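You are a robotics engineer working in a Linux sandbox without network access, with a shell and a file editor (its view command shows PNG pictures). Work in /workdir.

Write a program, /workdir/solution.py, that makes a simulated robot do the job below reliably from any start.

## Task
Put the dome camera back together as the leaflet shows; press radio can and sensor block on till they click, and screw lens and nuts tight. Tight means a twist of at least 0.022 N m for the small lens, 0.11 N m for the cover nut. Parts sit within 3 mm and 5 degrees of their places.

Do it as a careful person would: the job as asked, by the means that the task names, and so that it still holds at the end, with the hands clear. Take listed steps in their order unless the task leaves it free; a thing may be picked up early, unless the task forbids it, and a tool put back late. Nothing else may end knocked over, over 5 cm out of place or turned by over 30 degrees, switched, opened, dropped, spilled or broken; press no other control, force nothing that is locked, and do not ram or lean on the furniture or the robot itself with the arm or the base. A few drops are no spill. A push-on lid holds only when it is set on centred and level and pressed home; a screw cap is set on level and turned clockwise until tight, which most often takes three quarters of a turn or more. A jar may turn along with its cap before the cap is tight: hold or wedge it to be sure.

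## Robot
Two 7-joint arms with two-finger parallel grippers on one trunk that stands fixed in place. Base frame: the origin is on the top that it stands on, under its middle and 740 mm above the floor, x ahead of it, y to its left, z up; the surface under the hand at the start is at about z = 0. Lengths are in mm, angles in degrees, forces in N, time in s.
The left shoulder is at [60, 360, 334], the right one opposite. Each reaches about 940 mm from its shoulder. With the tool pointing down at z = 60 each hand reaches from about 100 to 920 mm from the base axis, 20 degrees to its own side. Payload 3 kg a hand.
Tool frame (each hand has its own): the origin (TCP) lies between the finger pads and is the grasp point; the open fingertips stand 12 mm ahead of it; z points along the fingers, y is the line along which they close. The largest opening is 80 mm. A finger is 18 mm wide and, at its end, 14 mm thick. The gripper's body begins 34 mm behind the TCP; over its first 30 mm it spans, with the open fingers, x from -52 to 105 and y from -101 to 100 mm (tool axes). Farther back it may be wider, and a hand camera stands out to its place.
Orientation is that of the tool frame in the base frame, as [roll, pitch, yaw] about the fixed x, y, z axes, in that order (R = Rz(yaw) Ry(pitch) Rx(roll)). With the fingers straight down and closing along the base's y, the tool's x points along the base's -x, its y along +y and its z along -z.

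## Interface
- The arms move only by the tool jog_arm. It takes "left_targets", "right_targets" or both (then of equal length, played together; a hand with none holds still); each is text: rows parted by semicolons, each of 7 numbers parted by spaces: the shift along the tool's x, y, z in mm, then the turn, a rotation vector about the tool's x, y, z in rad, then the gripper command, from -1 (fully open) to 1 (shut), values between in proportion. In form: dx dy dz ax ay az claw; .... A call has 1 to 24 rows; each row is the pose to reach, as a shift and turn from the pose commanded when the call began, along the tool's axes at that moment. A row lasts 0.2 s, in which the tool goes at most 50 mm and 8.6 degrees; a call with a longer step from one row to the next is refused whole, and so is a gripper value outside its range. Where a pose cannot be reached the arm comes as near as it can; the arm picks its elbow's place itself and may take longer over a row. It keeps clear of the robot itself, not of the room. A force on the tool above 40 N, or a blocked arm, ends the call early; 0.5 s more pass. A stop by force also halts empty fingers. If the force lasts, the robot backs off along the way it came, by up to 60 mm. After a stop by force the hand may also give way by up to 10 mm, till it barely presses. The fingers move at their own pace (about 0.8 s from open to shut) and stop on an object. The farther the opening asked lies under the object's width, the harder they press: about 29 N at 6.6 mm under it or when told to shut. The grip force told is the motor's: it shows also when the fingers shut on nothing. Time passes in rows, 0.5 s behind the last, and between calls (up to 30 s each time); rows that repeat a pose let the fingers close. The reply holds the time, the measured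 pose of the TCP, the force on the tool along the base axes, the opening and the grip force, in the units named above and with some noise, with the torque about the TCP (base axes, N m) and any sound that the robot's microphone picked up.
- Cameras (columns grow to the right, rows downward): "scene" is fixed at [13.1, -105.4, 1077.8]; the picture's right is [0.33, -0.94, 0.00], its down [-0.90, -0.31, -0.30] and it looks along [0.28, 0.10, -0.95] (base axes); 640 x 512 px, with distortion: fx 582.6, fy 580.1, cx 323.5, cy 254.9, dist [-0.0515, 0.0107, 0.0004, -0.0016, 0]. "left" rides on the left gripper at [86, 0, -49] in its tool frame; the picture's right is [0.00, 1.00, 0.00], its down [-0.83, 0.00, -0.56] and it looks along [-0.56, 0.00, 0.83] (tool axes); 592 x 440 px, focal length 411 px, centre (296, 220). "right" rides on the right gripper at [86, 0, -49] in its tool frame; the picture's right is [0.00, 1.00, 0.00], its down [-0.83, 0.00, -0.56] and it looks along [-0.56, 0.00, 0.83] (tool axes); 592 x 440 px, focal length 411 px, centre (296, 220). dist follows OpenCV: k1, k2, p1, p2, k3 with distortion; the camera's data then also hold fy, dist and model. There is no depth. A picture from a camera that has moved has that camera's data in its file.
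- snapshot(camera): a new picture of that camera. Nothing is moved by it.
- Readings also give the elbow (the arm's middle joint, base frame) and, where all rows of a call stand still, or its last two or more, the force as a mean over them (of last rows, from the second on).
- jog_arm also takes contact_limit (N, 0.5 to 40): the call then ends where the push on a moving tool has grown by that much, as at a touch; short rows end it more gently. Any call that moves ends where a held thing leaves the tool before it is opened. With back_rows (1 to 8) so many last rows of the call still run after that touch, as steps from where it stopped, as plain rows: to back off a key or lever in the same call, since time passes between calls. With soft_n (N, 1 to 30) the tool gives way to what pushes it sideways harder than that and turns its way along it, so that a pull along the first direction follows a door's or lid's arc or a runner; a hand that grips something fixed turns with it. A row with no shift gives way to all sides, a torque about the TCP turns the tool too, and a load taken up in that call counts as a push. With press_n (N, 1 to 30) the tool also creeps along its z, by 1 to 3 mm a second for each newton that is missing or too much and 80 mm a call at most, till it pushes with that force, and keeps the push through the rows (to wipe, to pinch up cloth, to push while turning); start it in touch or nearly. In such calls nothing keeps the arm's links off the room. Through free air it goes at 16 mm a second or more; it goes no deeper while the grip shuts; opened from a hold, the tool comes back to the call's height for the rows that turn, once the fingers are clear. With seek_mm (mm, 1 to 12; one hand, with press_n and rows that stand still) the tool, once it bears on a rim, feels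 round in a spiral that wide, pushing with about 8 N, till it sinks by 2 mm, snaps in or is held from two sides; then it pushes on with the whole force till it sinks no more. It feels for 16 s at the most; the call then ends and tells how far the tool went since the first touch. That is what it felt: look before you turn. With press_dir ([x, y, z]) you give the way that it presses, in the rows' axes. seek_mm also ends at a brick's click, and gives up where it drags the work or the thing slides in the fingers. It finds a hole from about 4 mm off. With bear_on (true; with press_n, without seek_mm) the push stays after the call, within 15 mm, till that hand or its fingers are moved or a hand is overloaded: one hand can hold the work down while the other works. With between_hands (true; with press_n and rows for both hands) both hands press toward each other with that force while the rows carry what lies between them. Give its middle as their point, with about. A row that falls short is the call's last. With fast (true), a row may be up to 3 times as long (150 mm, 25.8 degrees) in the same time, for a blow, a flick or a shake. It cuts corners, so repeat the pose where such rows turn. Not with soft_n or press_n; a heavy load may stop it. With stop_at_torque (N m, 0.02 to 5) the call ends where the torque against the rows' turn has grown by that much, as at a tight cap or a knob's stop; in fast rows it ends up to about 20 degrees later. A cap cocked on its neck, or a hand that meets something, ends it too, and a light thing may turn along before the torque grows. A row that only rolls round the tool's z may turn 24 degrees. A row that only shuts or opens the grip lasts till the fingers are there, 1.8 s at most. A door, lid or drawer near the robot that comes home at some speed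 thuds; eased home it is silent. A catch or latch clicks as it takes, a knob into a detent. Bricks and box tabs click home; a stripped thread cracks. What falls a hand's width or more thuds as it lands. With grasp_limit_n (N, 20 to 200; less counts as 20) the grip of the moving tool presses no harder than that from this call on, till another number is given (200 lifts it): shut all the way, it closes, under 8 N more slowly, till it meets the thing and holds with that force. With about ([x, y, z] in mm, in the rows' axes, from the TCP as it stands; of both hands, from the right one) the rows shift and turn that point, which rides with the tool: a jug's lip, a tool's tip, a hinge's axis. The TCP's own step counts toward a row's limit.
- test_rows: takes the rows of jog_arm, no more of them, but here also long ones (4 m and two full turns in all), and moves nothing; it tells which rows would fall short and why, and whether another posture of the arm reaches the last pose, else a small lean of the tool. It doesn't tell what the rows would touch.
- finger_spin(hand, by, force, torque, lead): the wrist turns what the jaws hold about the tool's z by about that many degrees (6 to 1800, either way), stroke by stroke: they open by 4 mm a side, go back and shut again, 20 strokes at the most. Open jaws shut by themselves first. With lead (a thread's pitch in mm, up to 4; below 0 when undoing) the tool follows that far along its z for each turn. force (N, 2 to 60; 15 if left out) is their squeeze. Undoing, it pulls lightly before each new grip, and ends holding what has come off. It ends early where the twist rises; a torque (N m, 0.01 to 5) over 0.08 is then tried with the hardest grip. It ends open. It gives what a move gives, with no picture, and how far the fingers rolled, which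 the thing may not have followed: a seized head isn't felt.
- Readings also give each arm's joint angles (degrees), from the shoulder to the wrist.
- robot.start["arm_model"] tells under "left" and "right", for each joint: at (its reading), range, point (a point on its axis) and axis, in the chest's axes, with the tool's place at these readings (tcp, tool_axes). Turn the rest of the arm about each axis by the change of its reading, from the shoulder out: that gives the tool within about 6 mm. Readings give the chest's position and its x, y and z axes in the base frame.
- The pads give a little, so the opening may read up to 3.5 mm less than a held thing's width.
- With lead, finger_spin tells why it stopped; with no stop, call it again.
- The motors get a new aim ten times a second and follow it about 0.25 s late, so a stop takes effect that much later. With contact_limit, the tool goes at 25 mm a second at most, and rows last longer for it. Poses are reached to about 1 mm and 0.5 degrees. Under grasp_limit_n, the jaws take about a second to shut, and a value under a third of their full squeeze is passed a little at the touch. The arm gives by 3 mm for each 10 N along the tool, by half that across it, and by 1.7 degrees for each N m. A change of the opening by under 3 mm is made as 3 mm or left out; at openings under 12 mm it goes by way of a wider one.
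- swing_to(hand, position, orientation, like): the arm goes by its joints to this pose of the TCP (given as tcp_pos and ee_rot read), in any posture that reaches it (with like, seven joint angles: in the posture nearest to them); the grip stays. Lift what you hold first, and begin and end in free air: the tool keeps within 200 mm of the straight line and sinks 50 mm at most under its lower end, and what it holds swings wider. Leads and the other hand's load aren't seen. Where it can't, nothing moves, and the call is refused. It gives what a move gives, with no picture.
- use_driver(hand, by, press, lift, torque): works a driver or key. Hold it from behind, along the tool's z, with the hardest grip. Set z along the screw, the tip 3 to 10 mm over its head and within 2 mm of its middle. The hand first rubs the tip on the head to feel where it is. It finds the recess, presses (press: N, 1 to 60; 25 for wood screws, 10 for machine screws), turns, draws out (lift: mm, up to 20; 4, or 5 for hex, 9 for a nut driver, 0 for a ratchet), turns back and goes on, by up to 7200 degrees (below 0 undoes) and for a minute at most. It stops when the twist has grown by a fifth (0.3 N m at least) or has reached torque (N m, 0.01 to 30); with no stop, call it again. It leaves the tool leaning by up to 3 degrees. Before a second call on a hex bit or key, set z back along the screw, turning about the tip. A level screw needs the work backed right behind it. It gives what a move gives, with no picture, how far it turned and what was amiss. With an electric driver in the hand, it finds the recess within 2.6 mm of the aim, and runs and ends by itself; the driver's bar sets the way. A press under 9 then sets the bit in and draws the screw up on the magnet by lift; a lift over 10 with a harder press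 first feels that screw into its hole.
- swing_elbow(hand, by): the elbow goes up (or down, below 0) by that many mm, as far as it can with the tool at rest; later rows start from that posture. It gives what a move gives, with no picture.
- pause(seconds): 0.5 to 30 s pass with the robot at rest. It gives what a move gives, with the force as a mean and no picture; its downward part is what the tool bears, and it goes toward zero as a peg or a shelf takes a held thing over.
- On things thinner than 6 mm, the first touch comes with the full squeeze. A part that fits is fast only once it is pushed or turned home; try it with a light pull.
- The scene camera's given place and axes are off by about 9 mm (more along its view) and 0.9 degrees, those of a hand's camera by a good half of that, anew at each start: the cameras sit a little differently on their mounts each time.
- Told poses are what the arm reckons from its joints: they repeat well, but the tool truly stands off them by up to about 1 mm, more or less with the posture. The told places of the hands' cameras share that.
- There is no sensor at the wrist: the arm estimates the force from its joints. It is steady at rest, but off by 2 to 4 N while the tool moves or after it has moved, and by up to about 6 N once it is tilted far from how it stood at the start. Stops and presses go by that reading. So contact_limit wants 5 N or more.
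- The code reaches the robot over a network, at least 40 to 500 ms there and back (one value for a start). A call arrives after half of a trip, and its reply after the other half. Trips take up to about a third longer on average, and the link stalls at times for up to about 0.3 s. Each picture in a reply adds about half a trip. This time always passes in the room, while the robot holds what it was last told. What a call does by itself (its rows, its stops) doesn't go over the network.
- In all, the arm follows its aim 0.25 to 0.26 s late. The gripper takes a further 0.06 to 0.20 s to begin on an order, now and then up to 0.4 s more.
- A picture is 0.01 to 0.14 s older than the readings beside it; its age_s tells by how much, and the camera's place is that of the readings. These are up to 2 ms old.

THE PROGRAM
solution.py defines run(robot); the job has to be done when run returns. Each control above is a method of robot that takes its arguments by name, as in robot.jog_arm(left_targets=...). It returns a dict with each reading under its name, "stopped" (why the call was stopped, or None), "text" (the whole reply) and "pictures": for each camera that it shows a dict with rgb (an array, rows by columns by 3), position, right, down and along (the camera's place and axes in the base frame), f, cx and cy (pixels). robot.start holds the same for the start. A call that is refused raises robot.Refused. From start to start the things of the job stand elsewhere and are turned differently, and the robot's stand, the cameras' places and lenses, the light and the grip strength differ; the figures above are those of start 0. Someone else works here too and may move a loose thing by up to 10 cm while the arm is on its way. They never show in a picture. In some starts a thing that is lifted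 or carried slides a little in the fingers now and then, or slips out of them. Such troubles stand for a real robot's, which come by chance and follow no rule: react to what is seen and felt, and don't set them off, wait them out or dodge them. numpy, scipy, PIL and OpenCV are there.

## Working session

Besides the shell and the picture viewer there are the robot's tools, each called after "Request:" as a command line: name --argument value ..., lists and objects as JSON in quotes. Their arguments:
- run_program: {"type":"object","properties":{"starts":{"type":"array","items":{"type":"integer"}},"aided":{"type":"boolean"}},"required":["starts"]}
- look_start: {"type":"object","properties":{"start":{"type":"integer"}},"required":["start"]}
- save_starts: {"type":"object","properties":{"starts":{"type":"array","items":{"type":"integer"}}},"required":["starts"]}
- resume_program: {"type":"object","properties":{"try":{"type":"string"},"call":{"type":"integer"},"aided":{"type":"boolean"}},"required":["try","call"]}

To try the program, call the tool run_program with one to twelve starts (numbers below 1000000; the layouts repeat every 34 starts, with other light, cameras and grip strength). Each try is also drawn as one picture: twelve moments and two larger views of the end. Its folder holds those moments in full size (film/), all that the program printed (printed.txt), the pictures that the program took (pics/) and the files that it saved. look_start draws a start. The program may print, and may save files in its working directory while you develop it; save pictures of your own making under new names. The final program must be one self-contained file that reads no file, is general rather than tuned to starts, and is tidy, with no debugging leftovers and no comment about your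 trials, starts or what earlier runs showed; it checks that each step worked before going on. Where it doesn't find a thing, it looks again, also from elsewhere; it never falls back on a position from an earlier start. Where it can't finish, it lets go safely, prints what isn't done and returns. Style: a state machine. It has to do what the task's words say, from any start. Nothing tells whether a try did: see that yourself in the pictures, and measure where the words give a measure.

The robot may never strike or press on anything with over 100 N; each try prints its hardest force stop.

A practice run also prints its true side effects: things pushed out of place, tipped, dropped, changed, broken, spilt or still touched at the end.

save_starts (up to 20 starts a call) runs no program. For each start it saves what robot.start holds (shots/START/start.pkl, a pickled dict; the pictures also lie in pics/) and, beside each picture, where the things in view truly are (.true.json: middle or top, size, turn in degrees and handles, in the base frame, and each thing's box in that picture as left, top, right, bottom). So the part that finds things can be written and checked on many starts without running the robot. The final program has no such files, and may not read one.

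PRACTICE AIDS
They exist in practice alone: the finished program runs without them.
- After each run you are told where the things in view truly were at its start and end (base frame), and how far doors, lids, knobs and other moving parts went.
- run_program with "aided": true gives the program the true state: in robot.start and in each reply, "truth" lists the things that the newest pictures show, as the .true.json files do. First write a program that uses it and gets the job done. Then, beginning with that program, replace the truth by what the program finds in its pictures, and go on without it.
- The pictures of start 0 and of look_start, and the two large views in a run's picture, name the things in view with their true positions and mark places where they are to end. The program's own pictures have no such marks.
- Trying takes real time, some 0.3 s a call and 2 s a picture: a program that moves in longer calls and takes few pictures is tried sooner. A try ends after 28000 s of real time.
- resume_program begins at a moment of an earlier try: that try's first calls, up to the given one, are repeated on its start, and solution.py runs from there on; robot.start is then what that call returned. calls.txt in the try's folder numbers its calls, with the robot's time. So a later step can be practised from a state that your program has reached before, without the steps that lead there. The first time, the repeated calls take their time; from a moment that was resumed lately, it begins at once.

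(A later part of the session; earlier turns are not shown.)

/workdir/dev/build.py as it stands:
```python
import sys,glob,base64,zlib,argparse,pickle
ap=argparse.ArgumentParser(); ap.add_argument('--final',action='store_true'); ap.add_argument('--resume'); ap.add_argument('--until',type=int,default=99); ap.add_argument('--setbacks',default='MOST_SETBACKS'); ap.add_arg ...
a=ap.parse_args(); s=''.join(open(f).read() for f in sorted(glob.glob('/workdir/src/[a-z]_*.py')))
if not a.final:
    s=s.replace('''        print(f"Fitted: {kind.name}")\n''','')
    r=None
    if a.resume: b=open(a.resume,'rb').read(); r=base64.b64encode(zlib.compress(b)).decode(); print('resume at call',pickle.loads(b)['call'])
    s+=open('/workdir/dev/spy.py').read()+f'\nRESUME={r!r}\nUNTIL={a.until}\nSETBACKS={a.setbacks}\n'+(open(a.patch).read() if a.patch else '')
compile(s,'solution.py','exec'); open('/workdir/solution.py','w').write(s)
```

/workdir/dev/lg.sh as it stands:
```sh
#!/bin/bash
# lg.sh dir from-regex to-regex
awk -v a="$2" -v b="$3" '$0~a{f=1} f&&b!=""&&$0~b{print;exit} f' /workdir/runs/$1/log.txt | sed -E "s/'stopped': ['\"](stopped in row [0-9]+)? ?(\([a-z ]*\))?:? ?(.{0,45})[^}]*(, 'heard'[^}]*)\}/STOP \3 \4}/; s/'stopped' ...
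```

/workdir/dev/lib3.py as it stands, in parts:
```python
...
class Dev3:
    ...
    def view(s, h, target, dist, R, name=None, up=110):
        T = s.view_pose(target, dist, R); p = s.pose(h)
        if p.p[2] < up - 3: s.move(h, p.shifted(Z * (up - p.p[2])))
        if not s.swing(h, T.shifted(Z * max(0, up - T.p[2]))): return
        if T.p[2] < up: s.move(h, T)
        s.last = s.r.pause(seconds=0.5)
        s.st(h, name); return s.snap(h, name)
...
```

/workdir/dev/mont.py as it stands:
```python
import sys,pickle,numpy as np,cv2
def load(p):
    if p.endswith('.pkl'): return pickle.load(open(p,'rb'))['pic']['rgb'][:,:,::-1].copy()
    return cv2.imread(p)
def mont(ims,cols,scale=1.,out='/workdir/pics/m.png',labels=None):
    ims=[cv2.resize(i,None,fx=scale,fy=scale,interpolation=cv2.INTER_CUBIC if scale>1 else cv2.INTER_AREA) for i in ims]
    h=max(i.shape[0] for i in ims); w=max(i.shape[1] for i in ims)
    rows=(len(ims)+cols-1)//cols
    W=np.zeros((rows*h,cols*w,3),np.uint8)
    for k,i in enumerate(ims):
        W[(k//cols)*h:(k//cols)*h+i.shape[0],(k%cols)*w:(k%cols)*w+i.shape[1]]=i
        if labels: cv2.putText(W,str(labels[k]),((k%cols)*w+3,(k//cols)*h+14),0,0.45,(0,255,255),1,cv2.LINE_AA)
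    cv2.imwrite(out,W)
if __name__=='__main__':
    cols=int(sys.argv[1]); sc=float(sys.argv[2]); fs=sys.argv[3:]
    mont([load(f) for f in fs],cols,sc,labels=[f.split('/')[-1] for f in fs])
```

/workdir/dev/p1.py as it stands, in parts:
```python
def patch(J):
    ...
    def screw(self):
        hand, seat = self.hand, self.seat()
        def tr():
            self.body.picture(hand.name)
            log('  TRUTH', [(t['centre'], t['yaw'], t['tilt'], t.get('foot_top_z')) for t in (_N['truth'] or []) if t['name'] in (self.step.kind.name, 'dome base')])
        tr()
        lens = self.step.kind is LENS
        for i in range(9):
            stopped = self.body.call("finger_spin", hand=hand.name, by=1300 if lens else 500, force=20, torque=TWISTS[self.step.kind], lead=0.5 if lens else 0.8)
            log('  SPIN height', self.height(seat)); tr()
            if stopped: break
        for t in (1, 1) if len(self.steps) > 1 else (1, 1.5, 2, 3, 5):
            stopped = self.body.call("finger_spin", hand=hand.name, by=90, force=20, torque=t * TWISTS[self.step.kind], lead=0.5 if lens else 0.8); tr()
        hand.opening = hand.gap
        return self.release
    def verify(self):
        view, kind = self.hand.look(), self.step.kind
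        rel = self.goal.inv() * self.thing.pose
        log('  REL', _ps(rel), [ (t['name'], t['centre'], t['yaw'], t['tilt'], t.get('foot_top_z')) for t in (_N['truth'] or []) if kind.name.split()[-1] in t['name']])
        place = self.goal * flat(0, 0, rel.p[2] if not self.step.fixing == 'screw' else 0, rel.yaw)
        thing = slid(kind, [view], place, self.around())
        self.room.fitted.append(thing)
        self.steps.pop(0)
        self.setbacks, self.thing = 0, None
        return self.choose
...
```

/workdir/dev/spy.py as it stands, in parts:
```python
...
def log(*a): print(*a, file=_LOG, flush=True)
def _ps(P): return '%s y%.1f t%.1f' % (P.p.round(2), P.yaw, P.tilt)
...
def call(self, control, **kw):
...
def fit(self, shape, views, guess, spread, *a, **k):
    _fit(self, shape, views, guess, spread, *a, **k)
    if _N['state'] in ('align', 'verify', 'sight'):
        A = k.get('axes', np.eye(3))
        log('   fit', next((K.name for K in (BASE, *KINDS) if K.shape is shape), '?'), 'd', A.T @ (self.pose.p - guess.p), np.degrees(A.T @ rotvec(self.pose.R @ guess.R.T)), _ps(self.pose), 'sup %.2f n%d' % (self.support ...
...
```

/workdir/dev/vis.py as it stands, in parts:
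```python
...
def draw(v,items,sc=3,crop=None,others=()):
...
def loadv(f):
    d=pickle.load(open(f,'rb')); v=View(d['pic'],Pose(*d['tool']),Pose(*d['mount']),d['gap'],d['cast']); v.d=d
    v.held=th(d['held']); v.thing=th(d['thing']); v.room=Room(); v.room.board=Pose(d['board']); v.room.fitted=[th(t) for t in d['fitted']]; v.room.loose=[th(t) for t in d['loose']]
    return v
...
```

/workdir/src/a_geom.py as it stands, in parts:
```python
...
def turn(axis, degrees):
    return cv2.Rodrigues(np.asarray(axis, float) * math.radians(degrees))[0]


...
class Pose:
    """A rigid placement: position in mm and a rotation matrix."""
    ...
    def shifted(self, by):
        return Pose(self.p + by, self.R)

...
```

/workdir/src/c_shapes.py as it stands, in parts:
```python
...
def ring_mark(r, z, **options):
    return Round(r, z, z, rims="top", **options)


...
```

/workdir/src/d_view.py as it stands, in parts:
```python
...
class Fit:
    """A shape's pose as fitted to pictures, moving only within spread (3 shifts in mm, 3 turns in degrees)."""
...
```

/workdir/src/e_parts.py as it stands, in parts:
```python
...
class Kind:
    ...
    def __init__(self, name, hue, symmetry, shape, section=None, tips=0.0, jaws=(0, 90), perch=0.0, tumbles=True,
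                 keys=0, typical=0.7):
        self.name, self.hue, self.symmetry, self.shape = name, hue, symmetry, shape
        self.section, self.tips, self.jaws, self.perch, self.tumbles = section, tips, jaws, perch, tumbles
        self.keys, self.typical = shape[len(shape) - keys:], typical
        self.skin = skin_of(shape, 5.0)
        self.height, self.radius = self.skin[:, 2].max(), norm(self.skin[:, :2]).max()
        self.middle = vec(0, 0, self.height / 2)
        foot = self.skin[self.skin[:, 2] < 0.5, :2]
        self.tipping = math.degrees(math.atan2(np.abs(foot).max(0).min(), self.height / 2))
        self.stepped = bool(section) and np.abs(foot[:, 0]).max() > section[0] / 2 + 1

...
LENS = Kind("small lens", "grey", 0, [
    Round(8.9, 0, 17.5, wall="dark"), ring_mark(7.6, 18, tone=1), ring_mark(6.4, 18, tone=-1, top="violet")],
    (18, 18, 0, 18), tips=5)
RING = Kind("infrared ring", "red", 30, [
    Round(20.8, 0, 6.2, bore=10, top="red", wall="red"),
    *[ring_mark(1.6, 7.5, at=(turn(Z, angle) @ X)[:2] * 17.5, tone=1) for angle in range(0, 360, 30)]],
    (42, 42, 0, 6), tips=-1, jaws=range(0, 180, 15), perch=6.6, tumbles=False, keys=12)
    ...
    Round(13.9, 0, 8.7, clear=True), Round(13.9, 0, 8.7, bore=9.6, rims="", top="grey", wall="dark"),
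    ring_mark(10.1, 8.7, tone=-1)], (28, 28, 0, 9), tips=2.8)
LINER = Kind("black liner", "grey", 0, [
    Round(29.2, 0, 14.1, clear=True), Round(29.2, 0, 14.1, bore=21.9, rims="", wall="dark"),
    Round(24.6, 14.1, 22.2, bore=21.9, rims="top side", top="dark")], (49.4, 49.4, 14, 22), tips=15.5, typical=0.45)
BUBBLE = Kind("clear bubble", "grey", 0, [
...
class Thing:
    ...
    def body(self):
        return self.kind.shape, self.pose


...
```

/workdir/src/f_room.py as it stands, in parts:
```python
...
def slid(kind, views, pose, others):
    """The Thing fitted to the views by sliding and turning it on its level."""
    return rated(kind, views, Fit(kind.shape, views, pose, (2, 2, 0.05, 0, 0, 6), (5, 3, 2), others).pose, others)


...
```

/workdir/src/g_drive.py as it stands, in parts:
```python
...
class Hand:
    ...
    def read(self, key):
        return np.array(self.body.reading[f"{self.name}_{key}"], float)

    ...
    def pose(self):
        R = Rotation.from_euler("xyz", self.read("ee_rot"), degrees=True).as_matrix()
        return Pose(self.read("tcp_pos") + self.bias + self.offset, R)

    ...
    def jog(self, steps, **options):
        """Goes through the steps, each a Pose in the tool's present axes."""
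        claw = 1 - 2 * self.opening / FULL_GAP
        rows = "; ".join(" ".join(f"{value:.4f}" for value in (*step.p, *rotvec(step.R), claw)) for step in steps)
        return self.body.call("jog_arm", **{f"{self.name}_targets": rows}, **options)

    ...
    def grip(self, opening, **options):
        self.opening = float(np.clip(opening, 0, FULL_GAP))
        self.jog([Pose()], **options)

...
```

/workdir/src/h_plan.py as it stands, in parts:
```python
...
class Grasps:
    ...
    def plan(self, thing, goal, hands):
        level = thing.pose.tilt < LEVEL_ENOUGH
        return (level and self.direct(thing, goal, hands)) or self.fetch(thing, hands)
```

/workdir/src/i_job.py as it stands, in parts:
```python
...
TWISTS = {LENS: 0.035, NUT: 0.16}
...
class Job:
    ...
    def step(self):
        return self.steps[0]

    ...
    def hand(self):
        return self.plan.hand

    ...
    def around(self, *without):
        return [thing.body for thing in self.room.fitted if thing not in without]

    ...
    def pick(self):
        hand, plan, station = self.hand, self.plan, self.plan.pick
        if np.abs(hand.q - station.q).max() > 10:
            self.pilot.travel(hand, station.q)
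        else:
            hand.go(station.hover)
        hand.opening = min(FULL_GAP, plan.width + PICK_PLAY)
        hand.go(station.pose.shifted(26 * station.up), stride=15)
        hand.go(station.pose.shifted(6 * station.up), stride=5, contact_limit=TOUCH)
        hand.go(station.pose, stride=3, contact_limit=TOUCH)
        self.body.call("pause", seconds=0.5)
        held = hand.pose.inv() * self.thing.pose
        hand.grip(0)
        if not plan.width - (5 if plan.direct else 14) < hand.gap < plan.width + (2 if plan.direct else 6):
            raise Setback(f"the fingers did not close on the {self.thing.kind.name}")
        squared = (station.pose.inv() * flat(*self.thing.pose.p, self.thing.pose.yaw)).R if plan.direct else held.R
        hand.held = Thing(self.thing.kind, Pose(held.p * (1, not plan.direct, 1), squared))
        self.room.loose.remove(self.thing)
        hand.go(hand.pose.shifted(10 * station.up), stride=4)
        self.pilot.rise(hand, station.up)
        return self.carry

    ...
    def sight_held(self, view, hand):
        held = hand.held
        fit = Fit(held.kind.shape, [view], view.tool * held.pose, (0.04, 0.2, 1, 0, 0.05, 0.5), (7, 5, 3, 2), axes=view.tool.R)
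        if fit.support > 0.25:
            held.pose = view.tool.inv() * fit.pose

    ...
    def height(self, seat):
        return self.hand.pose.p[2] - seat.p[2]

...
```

```bash
cd /workdir; grep -E "UNDER|^PICK|PIC |recognised|plan" runs/016_start1/log.txt | cut -c1-150; cd dev; cat > t17.py <<'E'
from vis import *
ims=[]
for n in (3,4,5):
    v=loadv('../runs/016_start1/v%03d.pkl'%n)
    ims.append(draw(v,[v.thing.body],sc=2,crop=420))
mont(ims,3)
E
python3 t17.py
```

```text
  PIC v001
  recognised True lens hood [ 310.6  -398.11    8.  ] y-34.0 t0.0 1.27
  plan ('left', True, 28, 116, array([ 310.6 , -398.11,   22.8 ]), array([ 0.,  0., -1.]), 10, array([ 300.05, -154.23,   83.  ]), array([ 0.,  0., -1
  PIC v002
  recognised True lens hood [ 310.16 -398.54    8.  ] y-34.0 t0.0 1.14
  plan ('left', True, 28, 104, array([ 310.16, -398.54,   22.8 ]), array([ 0.,  0., -1.]), 12, array([ 300.05, -154.23,   83.  ]), array([ 0.,  0., -1
PICK [lens hood] real 17
  UNDER 0 28 28.2 0.0
  UNDER 1 27 28.2 0.1
  PIC v003
  UNDER 2 26 25.0 1.5
  UNDER 4 24 24.6 2.2
  PIC v004
  UNDER 8 20 21.3 5.3
  PIC v005
  PIC v006
  recognised True black liner [ 385.44 -299.21    7.99] y34.0 t0.0 1.18
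  plan ('left', True, 49.4, 5, array([ 385.44, -299.21,   35.49]), array([ 0.,  0., -1.]), 10, array([ 300.05, -154.23,   95.7 ]), array([ 0.,  0., -1
  PIC v007
  recognised True black liner [ 386.07 -299.56    7.95] y34.1 t0.0 1.22
  plan ('left', True, 49.4, 1, array([ 386.07, -299.56,   35.45]), array([ 0.,  0., -1.]), 7, array([ 300.05, -154.23,   95.7 ]), array([ 0.,  0., -1.
PICK [black liner] real 66
  UNDER 1 48.4 55.0 31.1
  UNDER 3 46.4 46.7 30.6
  UNDER 6 43.4 46.9 18.7
  PIC v008
  recognised True clear bubble [ 466.36 -290.23    8.  ] y38.0 t0.0 1.1
  plan ('left', True, 54, 17, array([ 466.36, -290.23,   24.  ]), array([ 0.,  0., -1.]), 10, array([ 300.05, -154.23,   84.2 ]), array([ 0.,  0., -1.
  PIC v009
  recognised True clear bubble [ 466.83 -290.33    8.01] y38.0 t0.0 1.16
  plan ('left', True, 54, 2, array([ 466.83, -290.33,   24.01]), array([ 0.,  0., -1.]), 9, array([ 300.05, -154.23,   84.2 ]), array([ 0.,  0., -1.])
PICK [clear bubble] real 98
  UNDER 1 53 53.0 0.0
  UNDER 3 51 52.3 18.1
  UNDER 6 48 52.2 20.8
  PIC v010
  recognised True dome cover [ 462.4  -499.13    7.98] y-151.3 t0.0 1.33
  plan ('right', True, 59.6, 8, array([ 462.4 , -499.13,   55.68]), array([ 0.,  0., -1.]), 179, array([ 300.05, -154.23,  115.9 ]), array([ 0.,  0., 
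  PIC v011
  recognised True dome cover [ 462.81 -499.03    7.83] y-151.4 t0.0 1.18
  plan ('right', True, 59.6, 1, array([ 462.81, -499.03,   55.53]), array([ 0.,  0., -1.]), 184, array([ 300.05, -154.23,  115.9 ]), array([ 0.,  0., 
PICK [dome cover] real 124
  UNDER 1 58.6 59.4 18.4
  UNDER 3 56.6 59.4 18.7
  UNDER 6 53.6 59.2 30.9
  PIC v012
  recognised True cover nut [ 275.49 -460.94    8.  ] y0.0 t0.0 1.41
  plan ('right', True, 19.8, 162, array([ 275.49, -460.94,   24.5 ]), array([ 0.,  0., -1.]), 195, array([ 300.05, -154.23,   84.7 ]), array([ 0.,  0.
  PIC v013
  recognised True cover nut [ 275.46 -461.39    8.01] y0.0 t0.0 0.69
  plan ('right', True, 19.8, 151, array([ 275.46, -461.39,   24.51]), array([ 0.,  0., -1.]), 199, array([ 300.05, -154.23,   84.7 ]), array([ 0.,  0.
PICK [cover nut] real 159
  UNDER 1 18.8 19.4 17.7
  UNDER 3 16.8 19.4 17.6
  UNDER 6 13.8 19.0 31.4
```

View /workdir/pics/m.png

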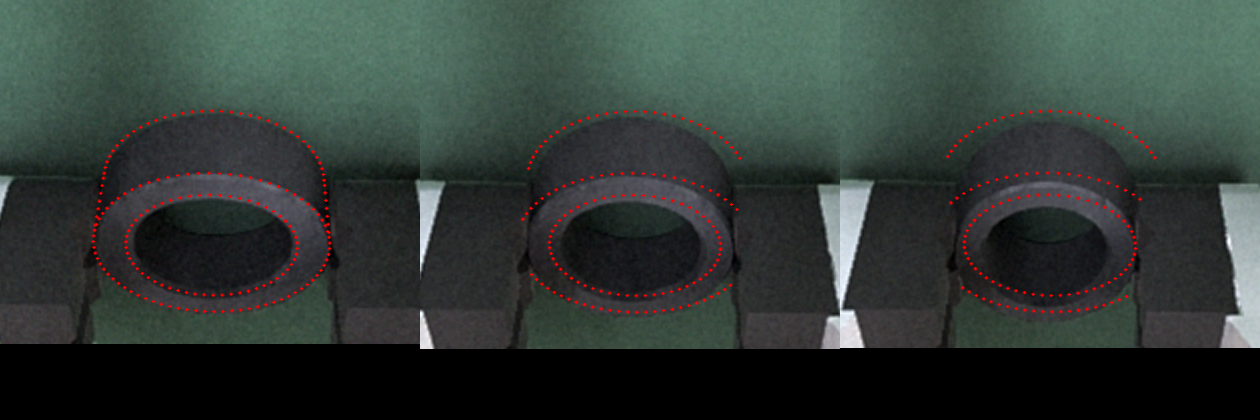

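```bash
cd /workdir; W=120 dev/lg.sh 016_start1 "^PICK .lens" "^CHOOSE" | sed -E 's/ F\[[^]]*\]//' | grep -v UNDER;  W=120 dev/lg.sh 016_start1 "^PICK .black" "^CHOOSE" | grep -v UNDER
```

```text
PICK [lens hood] real 17
  #330 529.3 swing l  p[ 311.  -397.9   93.1] g79.8/0.1 
  #331 530.5 jog_a l  p[ 310.  -398.5   48.5] g38.2/0.0 
  #332 532.0 jog_a l {cl: 6.0} p[ 310.7 -398.5   28.9] g38.2/0.1 
  #333 533.3 jog_a l {cl: 6.0} p[ 310.3 -399.2   23.6] g38.2/0.0 
  #334 534.3 jog_a l  p[ 310.1 -399.    23.1] g28.2/0.1 
  #336 536.5 jog_a l  p[ 310.1 -399.    23.1] g36.2/0.0 
  #337 537.5 jog_a l  p[ 310.1 -399.    23.3] g25.3/1.9 
  PIC v003
  #341 540.8 jog_a l  p[ 310.1 -399.    23.2] g36.2/0.1 
  #342 542.2 jog_a l  p[ 310.2 -399.2   23.5] g25.0/2.3 
  #344 544.5 jog_a l  p[ 309.5 -398.7   23.2] g35.8/0.1 
  #345 545.5 jog_a l  p[ 309.5 -398.7   23.3] g24.6/1.5 
  PIC v004
  #349 548.9 jog_a l  p[ 309.5 -398.7   23.2] g35.5/0.1 
  #350 550.1 jog_a l  p[ 309.5 -398.7   23.2] g21.3/5.9 
  PIC v005
  #354 553.6 jog_a l  p[ 309.5 -398.7   23.2] g36.3/0.1 
  #355 554.6 jog_a l  p[ 309.7 -398.8   91.6] g36.3/0.2 
  #356 555.8 jog_a l  p[ 309.7 -399.1   92. ] g79.8/0.1 
CHOOSE [black liner] real 56
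PICK [black liner] real 66
  #363 568.2 swing l  p[ 386.8 -299.4   92.5] F[0.2, 1.7, 0.0] g79.8/0.1 
  #364 569.4 jog_a l  p[ 386.1 -298.8   62.3] F[-0.2, 0.9, 1.4] g58.9/0.0 
  #365 571.0 jog_a l {cl: 6.0} p[ 386.5 -300.1   40.9] F[0.2, 1.0, 2.7] g58.9/0.1 
  #366 572.0 jog_a l {cl: 6.0} p[ 385.7 -299.6   35.5] F[0.1, 1.1, 1.9] g58.9/0.1 
  #367 573.0 jog_a l  p[ 385.8 -299.6   35.5] F[0.2, 0.9, 1.6] g55.0/30.6 
  #369 575.4 jog_a l  p[ 385.4 -299.5   36. ] F[-0.3, 0.2, 1.0] g57.1/0.1 
  #370 576.3 jog_a l  p[ 385.5 -299.3   36. ] F[-0.1, 0.3, 0.8] g46.9/18.1 
  #372 578.5 jog_a l  p[ 385.5 -299.3   36. ] F[-0.2, 0.5, 0.5] g57.8/0.1 
  #373 579.5 jog_a l  p[ 385.5 -299.4   36. ] F[-0.2, 0.5, 0.4] g46.9/18.3 
  #375 581.6 jog_a l  p[ 385.6 -299.3   36. ] F[-0.1, 0.5, 0.4] g57.9/0.1 
  #376 582.6 jog_a l  p[ 385.7 -299.    91.5] F[-0.7, 0.0, -0.2] g57.9/0.0 
  #377 583.8 jog_a l  p[ 385.8 -299.2   91.6] F[-0.8, 0.2, -0.1] g79.8/0.1 
CHOOSE [clear bubble] real 88
```

```bash
cd /workdir; python3 - <<'E'
p='src/e_parts.py'; s=open(p).read()
s=s.replace('(49.4, 49.4, 14, 22), tips=15.5, typical=0.45)','(58.4, 58.4, 0, 14), tips=4, typical=0.45)')
s=s.replace('ring_mark(10.1, 8.7, tone=-1)], (28, 28, 0, 9), tips=2.8)','ring_mark(10.1, 8.7, tone=-1)], (28, 28, 0, 9), tips=2.8, soft=True)')
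s=s.replace('keys=0, typical=0.7):','keys=0, typical=0.7, soft=False):').replace("self.keys, self.typical = shape[len(shape) - keys:], typical","self.keys, self.typical, self.soft = shape[len(shape) - keys:], typical, soft")
open(p,'w').write(s)
p='src/i_job.py'; s=open(p).read()
s=s.replace('''        hand.grip(0)
''','''        if self.thing.kind.soft:
            hand.grip(plan.width + 4)
        hand.grip(plan.width - 1.2 if self.thing.kind.soft else 0)
''')
s=s.replace('''        fit = Fit(held.kind.shape, [view], view.tool * held.pose, (0.04, 0.2, 1, 0, 0.05, 0.5), (7, 5, 3, 2), axes=view.tool.R)
''','''        fit = max((Fit(held.kind.shape, [view], view.tool * held.pose.shifted(slide * Z), (0.04, 0.2, 1, 0, 0.05, 0.5), (5, 4, 3, 2),
                       axes=view.tool.R) for slide in np.arange(0, 9, 1.5)), key=lambda fit: fit.support)
''')
open(p,'w').write(s)
p='dev/p1.py'; s=open(p).read()
a=s.index('        lens = self.step.kind is LENS'); b=s.index('        hand.opening = hand.gap')
s=s[:a]+'''        lens = self.step.kind is LENS; lead = 0.5 if lens else 0.8
        def roll(deg, dz=0):
            n = math.ceil(abs(deg) / 22)
            hand.jog([Pose((0, 0, dz * i / n), turn(Z, deg * i / n)) for i in range(1, n + 1)])
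        if lens or len(self.steps) < 3:
            for i in range(4 if lens else 2):
                allow = self.body.reading.get(hand.name + " joints allow a turn about the tool's z of"); log('  allow', allow, hand.q)
                if i or 1:
                    hand.grip(hand.gap + 8); roll(-110 if i == 0 else -220); hand.grip(0)
                roll(220, lead * 220 / 360); tr()
            hand.grip(hand.gap + 8); roll(-110)
        for i in range(9):
            stopped = self.body.call("finger_spin", hand=hand.name, by=1300 if lens else 500, force=20, torque=TWISTS[self.step.kind], lead=lead)
            log('  SPIN height', self.height(seat)); tr()
            if stopped: break
        for t in (1, 1) if 1 < len(self.steps) < 4 else (1, 1.5, 2.2, 3.3, 5, 8):
            stopped = self.body.call("finger_spin", hand=hand.name, by=90, force=20, torque=t * TWISTS[self.step.kind], lead=lead); tr()
            if not stopped: break
'''+s[b:]
s=s.replace("rel.p[2] if not self.step.fixing == 'screw' else 0","rel.p[2] if not self.step.fixing and kind is not RING else 0")
s=s.replace("        thing = slid(kind","        log('  free fit', _ps(Fit(kind.shape, [view], place, (2, 2, 2, 0, 0, 2), (5, 3, 2), self.around()).pose))\n        thing = slid(kind")
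open(p,'w').write(s)
E
cd dev; python3 build.py --resume ../runs/011_start1/state07.pkl --patch p1.py --setbacks 3
```

```text
resume at call 321
```

Request:
resume_program --try "011_start1" --call 321 --aided true

```text
start 1: the program ran to its end; ended at 1574 s after 456 calls; force stops 1, the hardest at 44 N; side effects: dm nut1 is still touched; picture: runs/017_start1/film.png
truly, at the start (base frame, mm): power board middle [281.0, -15.0, 15.0], turned -42.0 degrees; desiccant block middle [195.0, 84.0, 14.0], turned -162.0 degrees; small loudspeaker middle [444.0, -151.0, 14.0], turned -47.0 degrees; brass spacer middle [183.0, -147.0, 10.0], turned -170.0 degrees; brass spacer middle [154.0, 71.0, 10.0], turned -160.0 degrees; brass spacer middle [291.0, 213.0, 18.0], turned 43.0 degrees; camera mainboard middle [339.0, 100.0, 20.0], turned -90.0 degrees; infrared ring middle [245.0, -290.0, 18.0], turned -90.0 degrees; lens hood middle [310.0, -399.0, 13.0], turned -122.0 degrees; black liner middle [385.0, -300.0, 20.0], turned -90.0 degrees; clear bubble middle [466.0, -291.0, 27.0], turned -100.0 degrees; dome cover middle [462.0, -500.0, 30.0], turned 119.0 degrees; radio can middle [367.0, -27.0, 14.0], turned -124.0 degrees; sensor block middle [471.0, 63.0, 19.0], turned -63.0 degrees; small lens middle [337.0, 211.0, 17.0], turned -22.0 degrees; cover nut middle [149.0, -246.0, 7.0], turned -133.0 degrees
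truly, at the end (base frame, mm): camera mainboard middle [307.0, -151.0, 39.0], turned -92.0 degrees; infrared ring middle [298.0, -150.0, 56.0], turned -99.0 degrees; lens hood middle [298.0, -150.0, 63.0], turned -144.0 degrees; black liner middle [298.0, -150.0, 47.0], turned -78.0 degrees; clear bubble middle [298.0, -150.0, 70.0], turned -108.0 degrees; dome cover middle [298.0, -150.0, 44.0], turned -92.0 degrees; small lens middle [298.0, -150.0, 62.0], turned -24.0 degrees; cover nut middle [265.0, -99.0, 63.0], turned -93.0 degrees; cover nut middle [298.0, -554.0, 110.0], turned -112.0 degrees; cover nut middle [359.0, -152.0, 63.0], turned -55.0 degrees; dome base middle [298.0, -150.0, 38.0], turned -92.0 degrees; green kit board middle [355.0, -155.0, 10.0], turned -90.0 degrees
Setback in carry cover nut : swing_to was refused: it found no way there; nothing moved
Not done: cover nut
done 17, calls 776, pics 48, clock 1573, real 2245
```

```bash
cd /workdir; W=200 dev/lg.sh 017_start1 "^SCREW .small" "^CHOOSE .cover nut" | grep -E "^(SCREW|INSERT|ALIGN|VERIFY)|TRUTH|TOUCH|REL|fit|finge|STOP|allow|press_n|TEXT" | grep -v "TEXT fingers" | sed -E "s/'(by|force|lead)': [0-9.]+,? ?//g; s/ real [0-9]+//" | cut -c1-220
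```

```text
SCREW [small lens]
  TRUTH [([300.0, -155.0, 63.0], -22.0, 0, [54.0, 72.0]), ([300.0, -155.0, 38.0], -90.0, 0, [8.0, 68.0])]
  allow None [ 63.6  28.2   1.4 122.8  -1.3  29.  -24.2]
  TRUTH [([300.0, -155.0, 63.0], 118.0, 0, [54.0, 72.0]), ([300.0, -155.0, 38.0], -90.0, 0, [8.0, 68.0])]
  allow [110.0, -290.0] [  41.6   30.6   22.3  122.1  -21.5   31.  -120.6]
  TRUTH [([300.0, -155.0, 63.0], -102.0, 0, [54.0, 72.0]), ([300.0, -155.0, 38.0], -90.0, 0, [8.0, 68.0])]
  allow [110.0, -290.0] [  41.5   30.6   22.4  122.2  -22.5   30.9 -119.5]
  TRUTH [([300.0, -155.0, 63.0], 38.0, 0, [54.0, 72.0]), ([300.0, -155.0, 38.0], -90.0, 0, [8.0, 68.0])]
  allow [110.0, -290.0] [  40.9   30.9   22.9  121.8  -22.4   31.4 -119.7]
  TRUTH [([300.0, -155.0, 62.0], 178.0, 0, [53.0, 71.0]), ([300.0, -155.0, 38.0], -90.0, 0, [8.0, 68.0])]
  #439 708.2 finge l {'torque': 0.035, } p[ 299.9 -154.4   69.9] F[-1.5, 0.8, 1.3] g28.5/0.2 {STOP the twist at the wrist rose to the torque ask}
  TRUTH [([299.0, -155.0, 62.0], -17.0, 0, [53.0, 71.0]), ([299.0, -155.0, 38.0], -90.0, 0, [8.0, 68.0])]
  #441 720.3 finge l {'torque': 0.035, } p[ 300.1 -154.3   69.7] F[-0.2, 2.1, 1.8] g28.5/0.1 {STOP the twist at the wrist rose to the torque ask}
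  TRUTH [([299.0, -155.0, 62.0], -20.0, 0, [53.0, 71.0]), ([299.0, -155.0, 38.0], -90.0, 0, [8.0, 68.0])]
  #443 732.3 finge l {'torque': 0.052500000000000005, } p[ 300.1 -154.4   69.4] F[-0.8, 2.0, 0.5] g28.3/0.0 {STOP the twist at the wrist rose to the torque ask}
  TRUTH [([299.0, -155.0, 62.0], -18.0, 0, [53.0, 71.0]), ([299.0, -155.0, 38.0], -90.0, 0, [8.0, 68.0])]
  #445 743.7 finge l {'torque': 0.07700000000000001, } p[ 300.  -154.5   69.4] F[-1.5, 1.0, 1.5] g28.5/0.1 {STOP the twist at the wrist rose to the torque ask}
  TRUTH [([299.0, -155.0, 62.0], -20.0, 0, [53.0, 71.0]), ([299.0, -155.0, 38.0], -90.0, 0, [8.0, 68.0])]
  #447 756.9 finge l {'torque': 0.1155, } p[ 299.7 -154.4   69.4] F[-0.5, 1.5, 0.9] g28.3/0.1 {STOP the twist at the wrist rose to the torque ask}
  TRUTH [([299.0, -155.0, 62.0], -22.0, 0, [53.0, 71.0]), ([299.0, -155.0, 38.0], -90.0, 0, [8.0, 68.0])]
  #449 766.4 finge l {'torque': 0.17500000000000002, } p[ 299.3 -154.1   69.6] F[-2.0, 1.3, -0.1] g28.3/0.1 {'fingers rolled': 90.0, 'strokes': 2}
  TRUTH [([299.0, -155.0, 62.0], -22.0, 0, [53.0, 71.0])]
RELEASE [small lens]
VERIFY [small lens]
  REL [-0.89  1.45 -0.03] y-157.1 t0.6 [('lens hood', [310.0, -399.0, 13.0], -122.0, 0, [8.0, 17.0]), ('small lens', [299.0, -155.0, 62.0], -22.0, 0, [53.0, 71.0])]
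   fit small lens d [-1.26  2.72 -1.82] [0. 0. 0.] [ 298.88 -152.38   50.79] y-157.0 t0.0 sup 0.46 n136
  free fit [ 298.88 -152.38   50.79] y-157.0 t0.0
   fit small lens d [-0.97  1.84  0.  ] [ 0.  0. -0.] [ 299.16 -153.26   52.61] y-157.0 t0.0 sup 0.77 n160
ALIGN [infrared ring]
   fit infrared ring d [-0.01 -0.05 -0.34] [ 0.    0.   -0.02] [ 298.87 -153.99   79.76] y-7.3 t0.1 sup 0.68 n327
   fit infrared ring d [-0.    0.28 -0.25] [-0.   -0.    0.32] [ 299.14 -154.18   78.18] y-7.7 t0.1 sup 0.31 n340
   fit infrared ring d [-0.    0.19 -0.19] [ 0.   -0.   -0.01] [ 299.07 -154.12   76.61] y-7.3 t0.1 sup 0.14 n376
   fit infrared ring d [ 0.01 -0.01  1.13] [ 0.   -0.01 -0.06] [ 298.91 -153.99   73.79] y-7.3 t0.1 sup 0.31 n388
   fit infrared ring d [ 0.    0.01 -0.35] [ 0.   -0.01 -0.07] [ 298.93 -154.     73.78] y-7.3 t0.1 sup 0.31 n389
   fit infrared ring d [-0.    0.22 -0.29] [-0.    0.    0.15] [ 299.08 -154.13   72.21] y-7.5 t0.1 sup 0.19 n391
   fit small lens d [-0.58 -2.13  0.  ] [0. 0. 0.] [ 298.59 -155.39   52.61] y-157.0 t0.0 sup 0.91 n37
INSERT [infrared ring]
  #480 807.4 jog_a l {cl: 6.0} p[ 298.8 -154.8   63.2] F[-0.8, 1.6, 3.1] g41.0/30.6 {STOP the force on the tool changed by as much as w}
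  TOUCH height 0.08275662403462292
RELEASE [infrared ring]
VERIFY [infrared ring]
  REL [-0.03 -0.16  0.08] y149.8 t0.2 [('infrared ring', [299.0, -155.0, 56.0], -97.0, 0, [53.0, 59.0])]
   fit infrared ring d [0.66 0.78 0.36] [0.   0.   0.28] [ 299.25 -154.61   52.98] y-6.9 t0.0 sup 0.75 n287
  free fit [ 299.25 -154.61   52.98] y-6.9 t0.0
   fit infrared ring d [0.44 0.49 0.01] [0.   0.   0.27] [ 299.03 -154.9    52.62] y-6.9 t0.0 sup 0.77 n287
ALIGN [lens hood]
   fit lens hood d [0.   0.01 0.25] [ 0. -0. -0.] [ 298.58 -155.69   79.69] y-36.9 t0.2 sup 0.62 n159
   fit lens hood d [-0.    0.02 -1.23] [ 0. -0. -0.] [ 298.59 -155.69   79.68] y-36.9 t0.2 sup 0.62 n159
   fit lens hood d [ 0.   -0.02 -0.28] [-0. -0. -0.] [ 298.56 -155.66   77.22] y-36.9 t0.2 sup 0.30 n163
   fit lens hood d [-0.    0.08 -0.61] [0. 0. 0.] [ 298.64 -155.72   76.05] y-36.9 t0.2 sup 0.24 n166
   fit lens hood d [ 0.   -0.    0.05] [ 0. -0. -0.] [ 298.57 -155.66   73.89] y-36.9 t0.2 sup 0.18 n170
   fit lens hood d [0.   0.02 1.45] [ 0. -0. -0.] [ 298.59 -155.66   71.  ] y-36.9 t0.2 sup 0.30 n177
   fit small lens d [ 0.21 -0.04  0.  ] [ 0.  0. -0.] [ 298.8  -155.43   52.62] y-157.0 t0.0 sup 0.70 n80
INSERT [lens hood]
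  #514 857.8 jog_a l {cl: 6.0} p[ 299.7 -155.8   71.4] F[-2.2, 1.9, 2.1] g27.0/1.5 {STOP the force on the tool changed by as much as w}
  TOUCH height -2.0628189776598873
RELEASE [lens hood]
VERIFY [lens hood]
  REL [-0.37  0.79 -2.06] y120.2 t0.1 [('lens hood', [299.0, -155.0, 63.0], -142.0, 0, [59.0, 68.0])]
   fit lens hood d [0.5  0.99 2.35] [ 0.  0. -0.] [ 299.3  -154.44   59.1 ] y-36.8 t0.0 sup 0.93 n151
  free fit [ 299.3  -154.44   59.1 ] y-36.8 t0.0
   fit lens hood d [-0.67 -0.76  0.  ] [ 0.  0. -0.] [ 298.13 -156.19   56.75] y-36.8 t0.0 sup 0.48 n105
ALIGN [black liner]
   fit black liner d [ 0.    0.02 -0.33] [-0.  0.  0.] [ 300.75 -154.67   77.01] y-0.5 t0.2 sup 0.58 n290
   fit black liner d [-0.    0.02 -0.32] [ 0. -0.  0.] [ 300.74 -154.67   75.49] y-0.5 t0.2 sup 0.44 n294
   fit black liner d [-0.    0.02 -0.42] [-0. -0.  0.] [ 300.74 -154.67   74.09] y-0.5 t0.2 sup 0.35 n303
   fit black liner d [ 0.    0.04 -0.12] [ 0. -0.  0.] [ 300.74 -154.68   72.29] y-0.5 t0.2 sup 0.32 n313
   fit black liner d [-0.    0.03 -0.22] [0. 0. 0.] [ 300.73 -154.68   70.89] y-0.5 t0.2 sup 0.28 n319
   fit black liner d [-0.   -0.01 -0.42] [-0. -0.  0.] [ 300.71 -154.64   69.59] y-0.5 t0.2 sup 0.34 n322
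   fit mainboard d [-1.21 -0.34 -0.02] [0.  0.  0.1] [ 299.2  -154.8    34.07] y-0.3 t0.0 sup 0.79 n196
INSERT [black liner]
  #544 896.4 jog_a l {cl: 6.0} p[ 299.  -154.5   51.6] F[-1.6, 1.0, 2.9] g57.3/30.7 {STOP the force on the tool changed by as much as w}
  TOUCH height 0.7036697081345835
RELEASE [black liner]
VERIFY [black liner]
  REL [-0.25  0.26  0.7 ] y-0.1 t0.2 [('black liner', [300.0, -155.0, 47.0], -76.0, 0, [36.0, 59.0])]
   fit black liner d [-0.16  0.47 -0.78] [0. 0. 0.] [ 299.04 -154.34   35.59] y-0.4 t0.0 sup 0.78 n332
  free fit [ 299.04 -154.34   35.59] y-0.4 t0.0
   fit black liner d [ 0.23  0.54 -0.  ] [0. 0. 0.] [ 299.44 -154.26   36.37] y-0.4 t0.0 sup 0.79 n343
ALIGN [clear bubble]
   fit clear bubble d [-0.    0.02  0.03] [0.   0.01 0.  ] [ 300.12 -154.48   77.52] y-0.4 t0.2 sup 0.31 n271
   fit clear bubble d [0.01 0.12 0.32] [-0.   -0.01 -0.  ] [ 300.15 -154.38   75.73] y-0.4 t0.2 sup 0.31 n272
   fit clear bubble d [ 0.01  0.1  -1.15] [ 0.   -0.01 -0.  ] [ 300.14 -154.4    75.71] y-0.4 t0.2 sup 0.32 n272
   fit clear bubble d [-0.    0.17 -0.11] [0. 0. 0.] [ 300.18 -154.35   73.17] y-0.4 t0.2 sup 0.20 n281
   fit clear bubble d [ 0.    0.06 -1.32] [ 0.   -0.01 -0.  ] [ 300.12 -154.44   72.87] y-0.4 t0.2 sup 0.18 n283
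   fit clear bubble d [-0.    0.21 -0.35] [-0. -0. -0.] [ 300.19 -154.31   70.41] y-0.4 t0.2 sup 0.12 n290
   fit black liner d [ 0.9  -0.16 -0.01] [0. 0. 0.] [ 300.34 -154.42   36.36] y-0.4 t0.0 sup 0.70 n289
INSERT [clear bubble]
  #576 940.7 jog_a l {cl: 6.0} p[ 299.9 -154.4   67.2] F[-2.2, 1.1, 2.5] g51.7/31.1 {STOP the force on the tool changed by as much as w}
  TOUCH height -1.2093805562499824
RELEASE [clear bubble]
VERIFY [clear bubble]
  REL [ 0.11 -0.22 -1.21] y-0.0 t0.1 [('clear bubble', [300.0, -155.0, 70.0], -106.0, 0, [51.0, 90.0])]
   fit clear bubble d [-0.61  0.3   2.11] [ 0.  0. -0.] [ 299.73 -154.12   51.36] y-0.4 t0.0 sup 0.61 n173
  free fit [ 299.73 -154.12   51.36] y-0.4 t0.0
   fit clear bubble d [ 0.22  0.18 -0.  ] [0. 0. 0.] [ 300.56 -154.24   49.25] y-0.4 t0.0 sup 0.48 n155
ALIGN [dome cover]
   fit dome cover d [-0.13  0.22 -0.52] [ 0.    0.03 -0.22] [ 299.46 -153.66   99.33] y0.1 t0.3 sup 0.69 n490
   fit dome cover d [-0.14  0.2   0.75] [-0.    0.11 -0.19] [ 299.49 -153.66   96.55] y0.1 t0.2 sup 0.43 n531
   fit dome cover d [-0.14  0.21 -0.74] [-0.    0.12 -0.21] [ 299.49 -153.65   96.54] y0.1 t0.2 sup 0.44 n530
   fit dome cover d [-0.08  0.08 -0.3 ] [-0.    0.05 -0.31] [ 299.5  -153.79   94.6 ] y0.2 t0.2 sup 0.22 n540
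   fit dome cover d [-0.08  0.13 -0.45] [0.   0.04 0.13] [ 299.48 -153.74   93.25] y-0.3 t0.2 sup 0.21 n551
   fit dome cover d [-0.09  0.16  1.55] [-0.    0.07 -0.  ] [ 299.48 -153.69   89.75] y-0.1 t0.2 sup 0.32 n582
   fit dome base d [-0.14 -0.16 -0.  ] [ 0.  0. -0.] [ 299.91 -154.39    8.2 ] y-0.4 t0.0 sup 1.00 n22
INSERT [dome cover]
  #608 990.0 jog_a r {cl: 6.0} p[ 299.5 -154.9   69.1] F[-1.0, 0.8, -3.1] g59.2/30.9 {STOP the force on the tool passed its limit at 44 }
  TOUCH height -0.3307481477811649
RELEASE [dome cover]
VERIFY [dome cover]
  REL [ 0.18  0.54 -0.33] y0.1 t0.2 [('dome cover', [300.0, -155.0, 44.0], -91.0, 0, [22.0, 66.0]), ('cover nut', [149.0, -246.0, 7.0], -133.0, 0, [0.0, 14.0]), ('cover nut', [299.0, -554.0, 15.0], -1
   fit dome cover d [0.33 0.42 0.47] [ 0.    0.   -0.58] [ 300.24 -153.97   21.94] y-0.9 t0.0 sup 0.84 n674
  free fit [ 300.24 -153.97   21.94] y-0.9 t0.0
   fit dome cover d [0.4  0.46 0.25] [ 0.    0.   -0.55] [ 300.31 -153.93   21.71] y-0.8 t0.0 sup 0.82 n674
```

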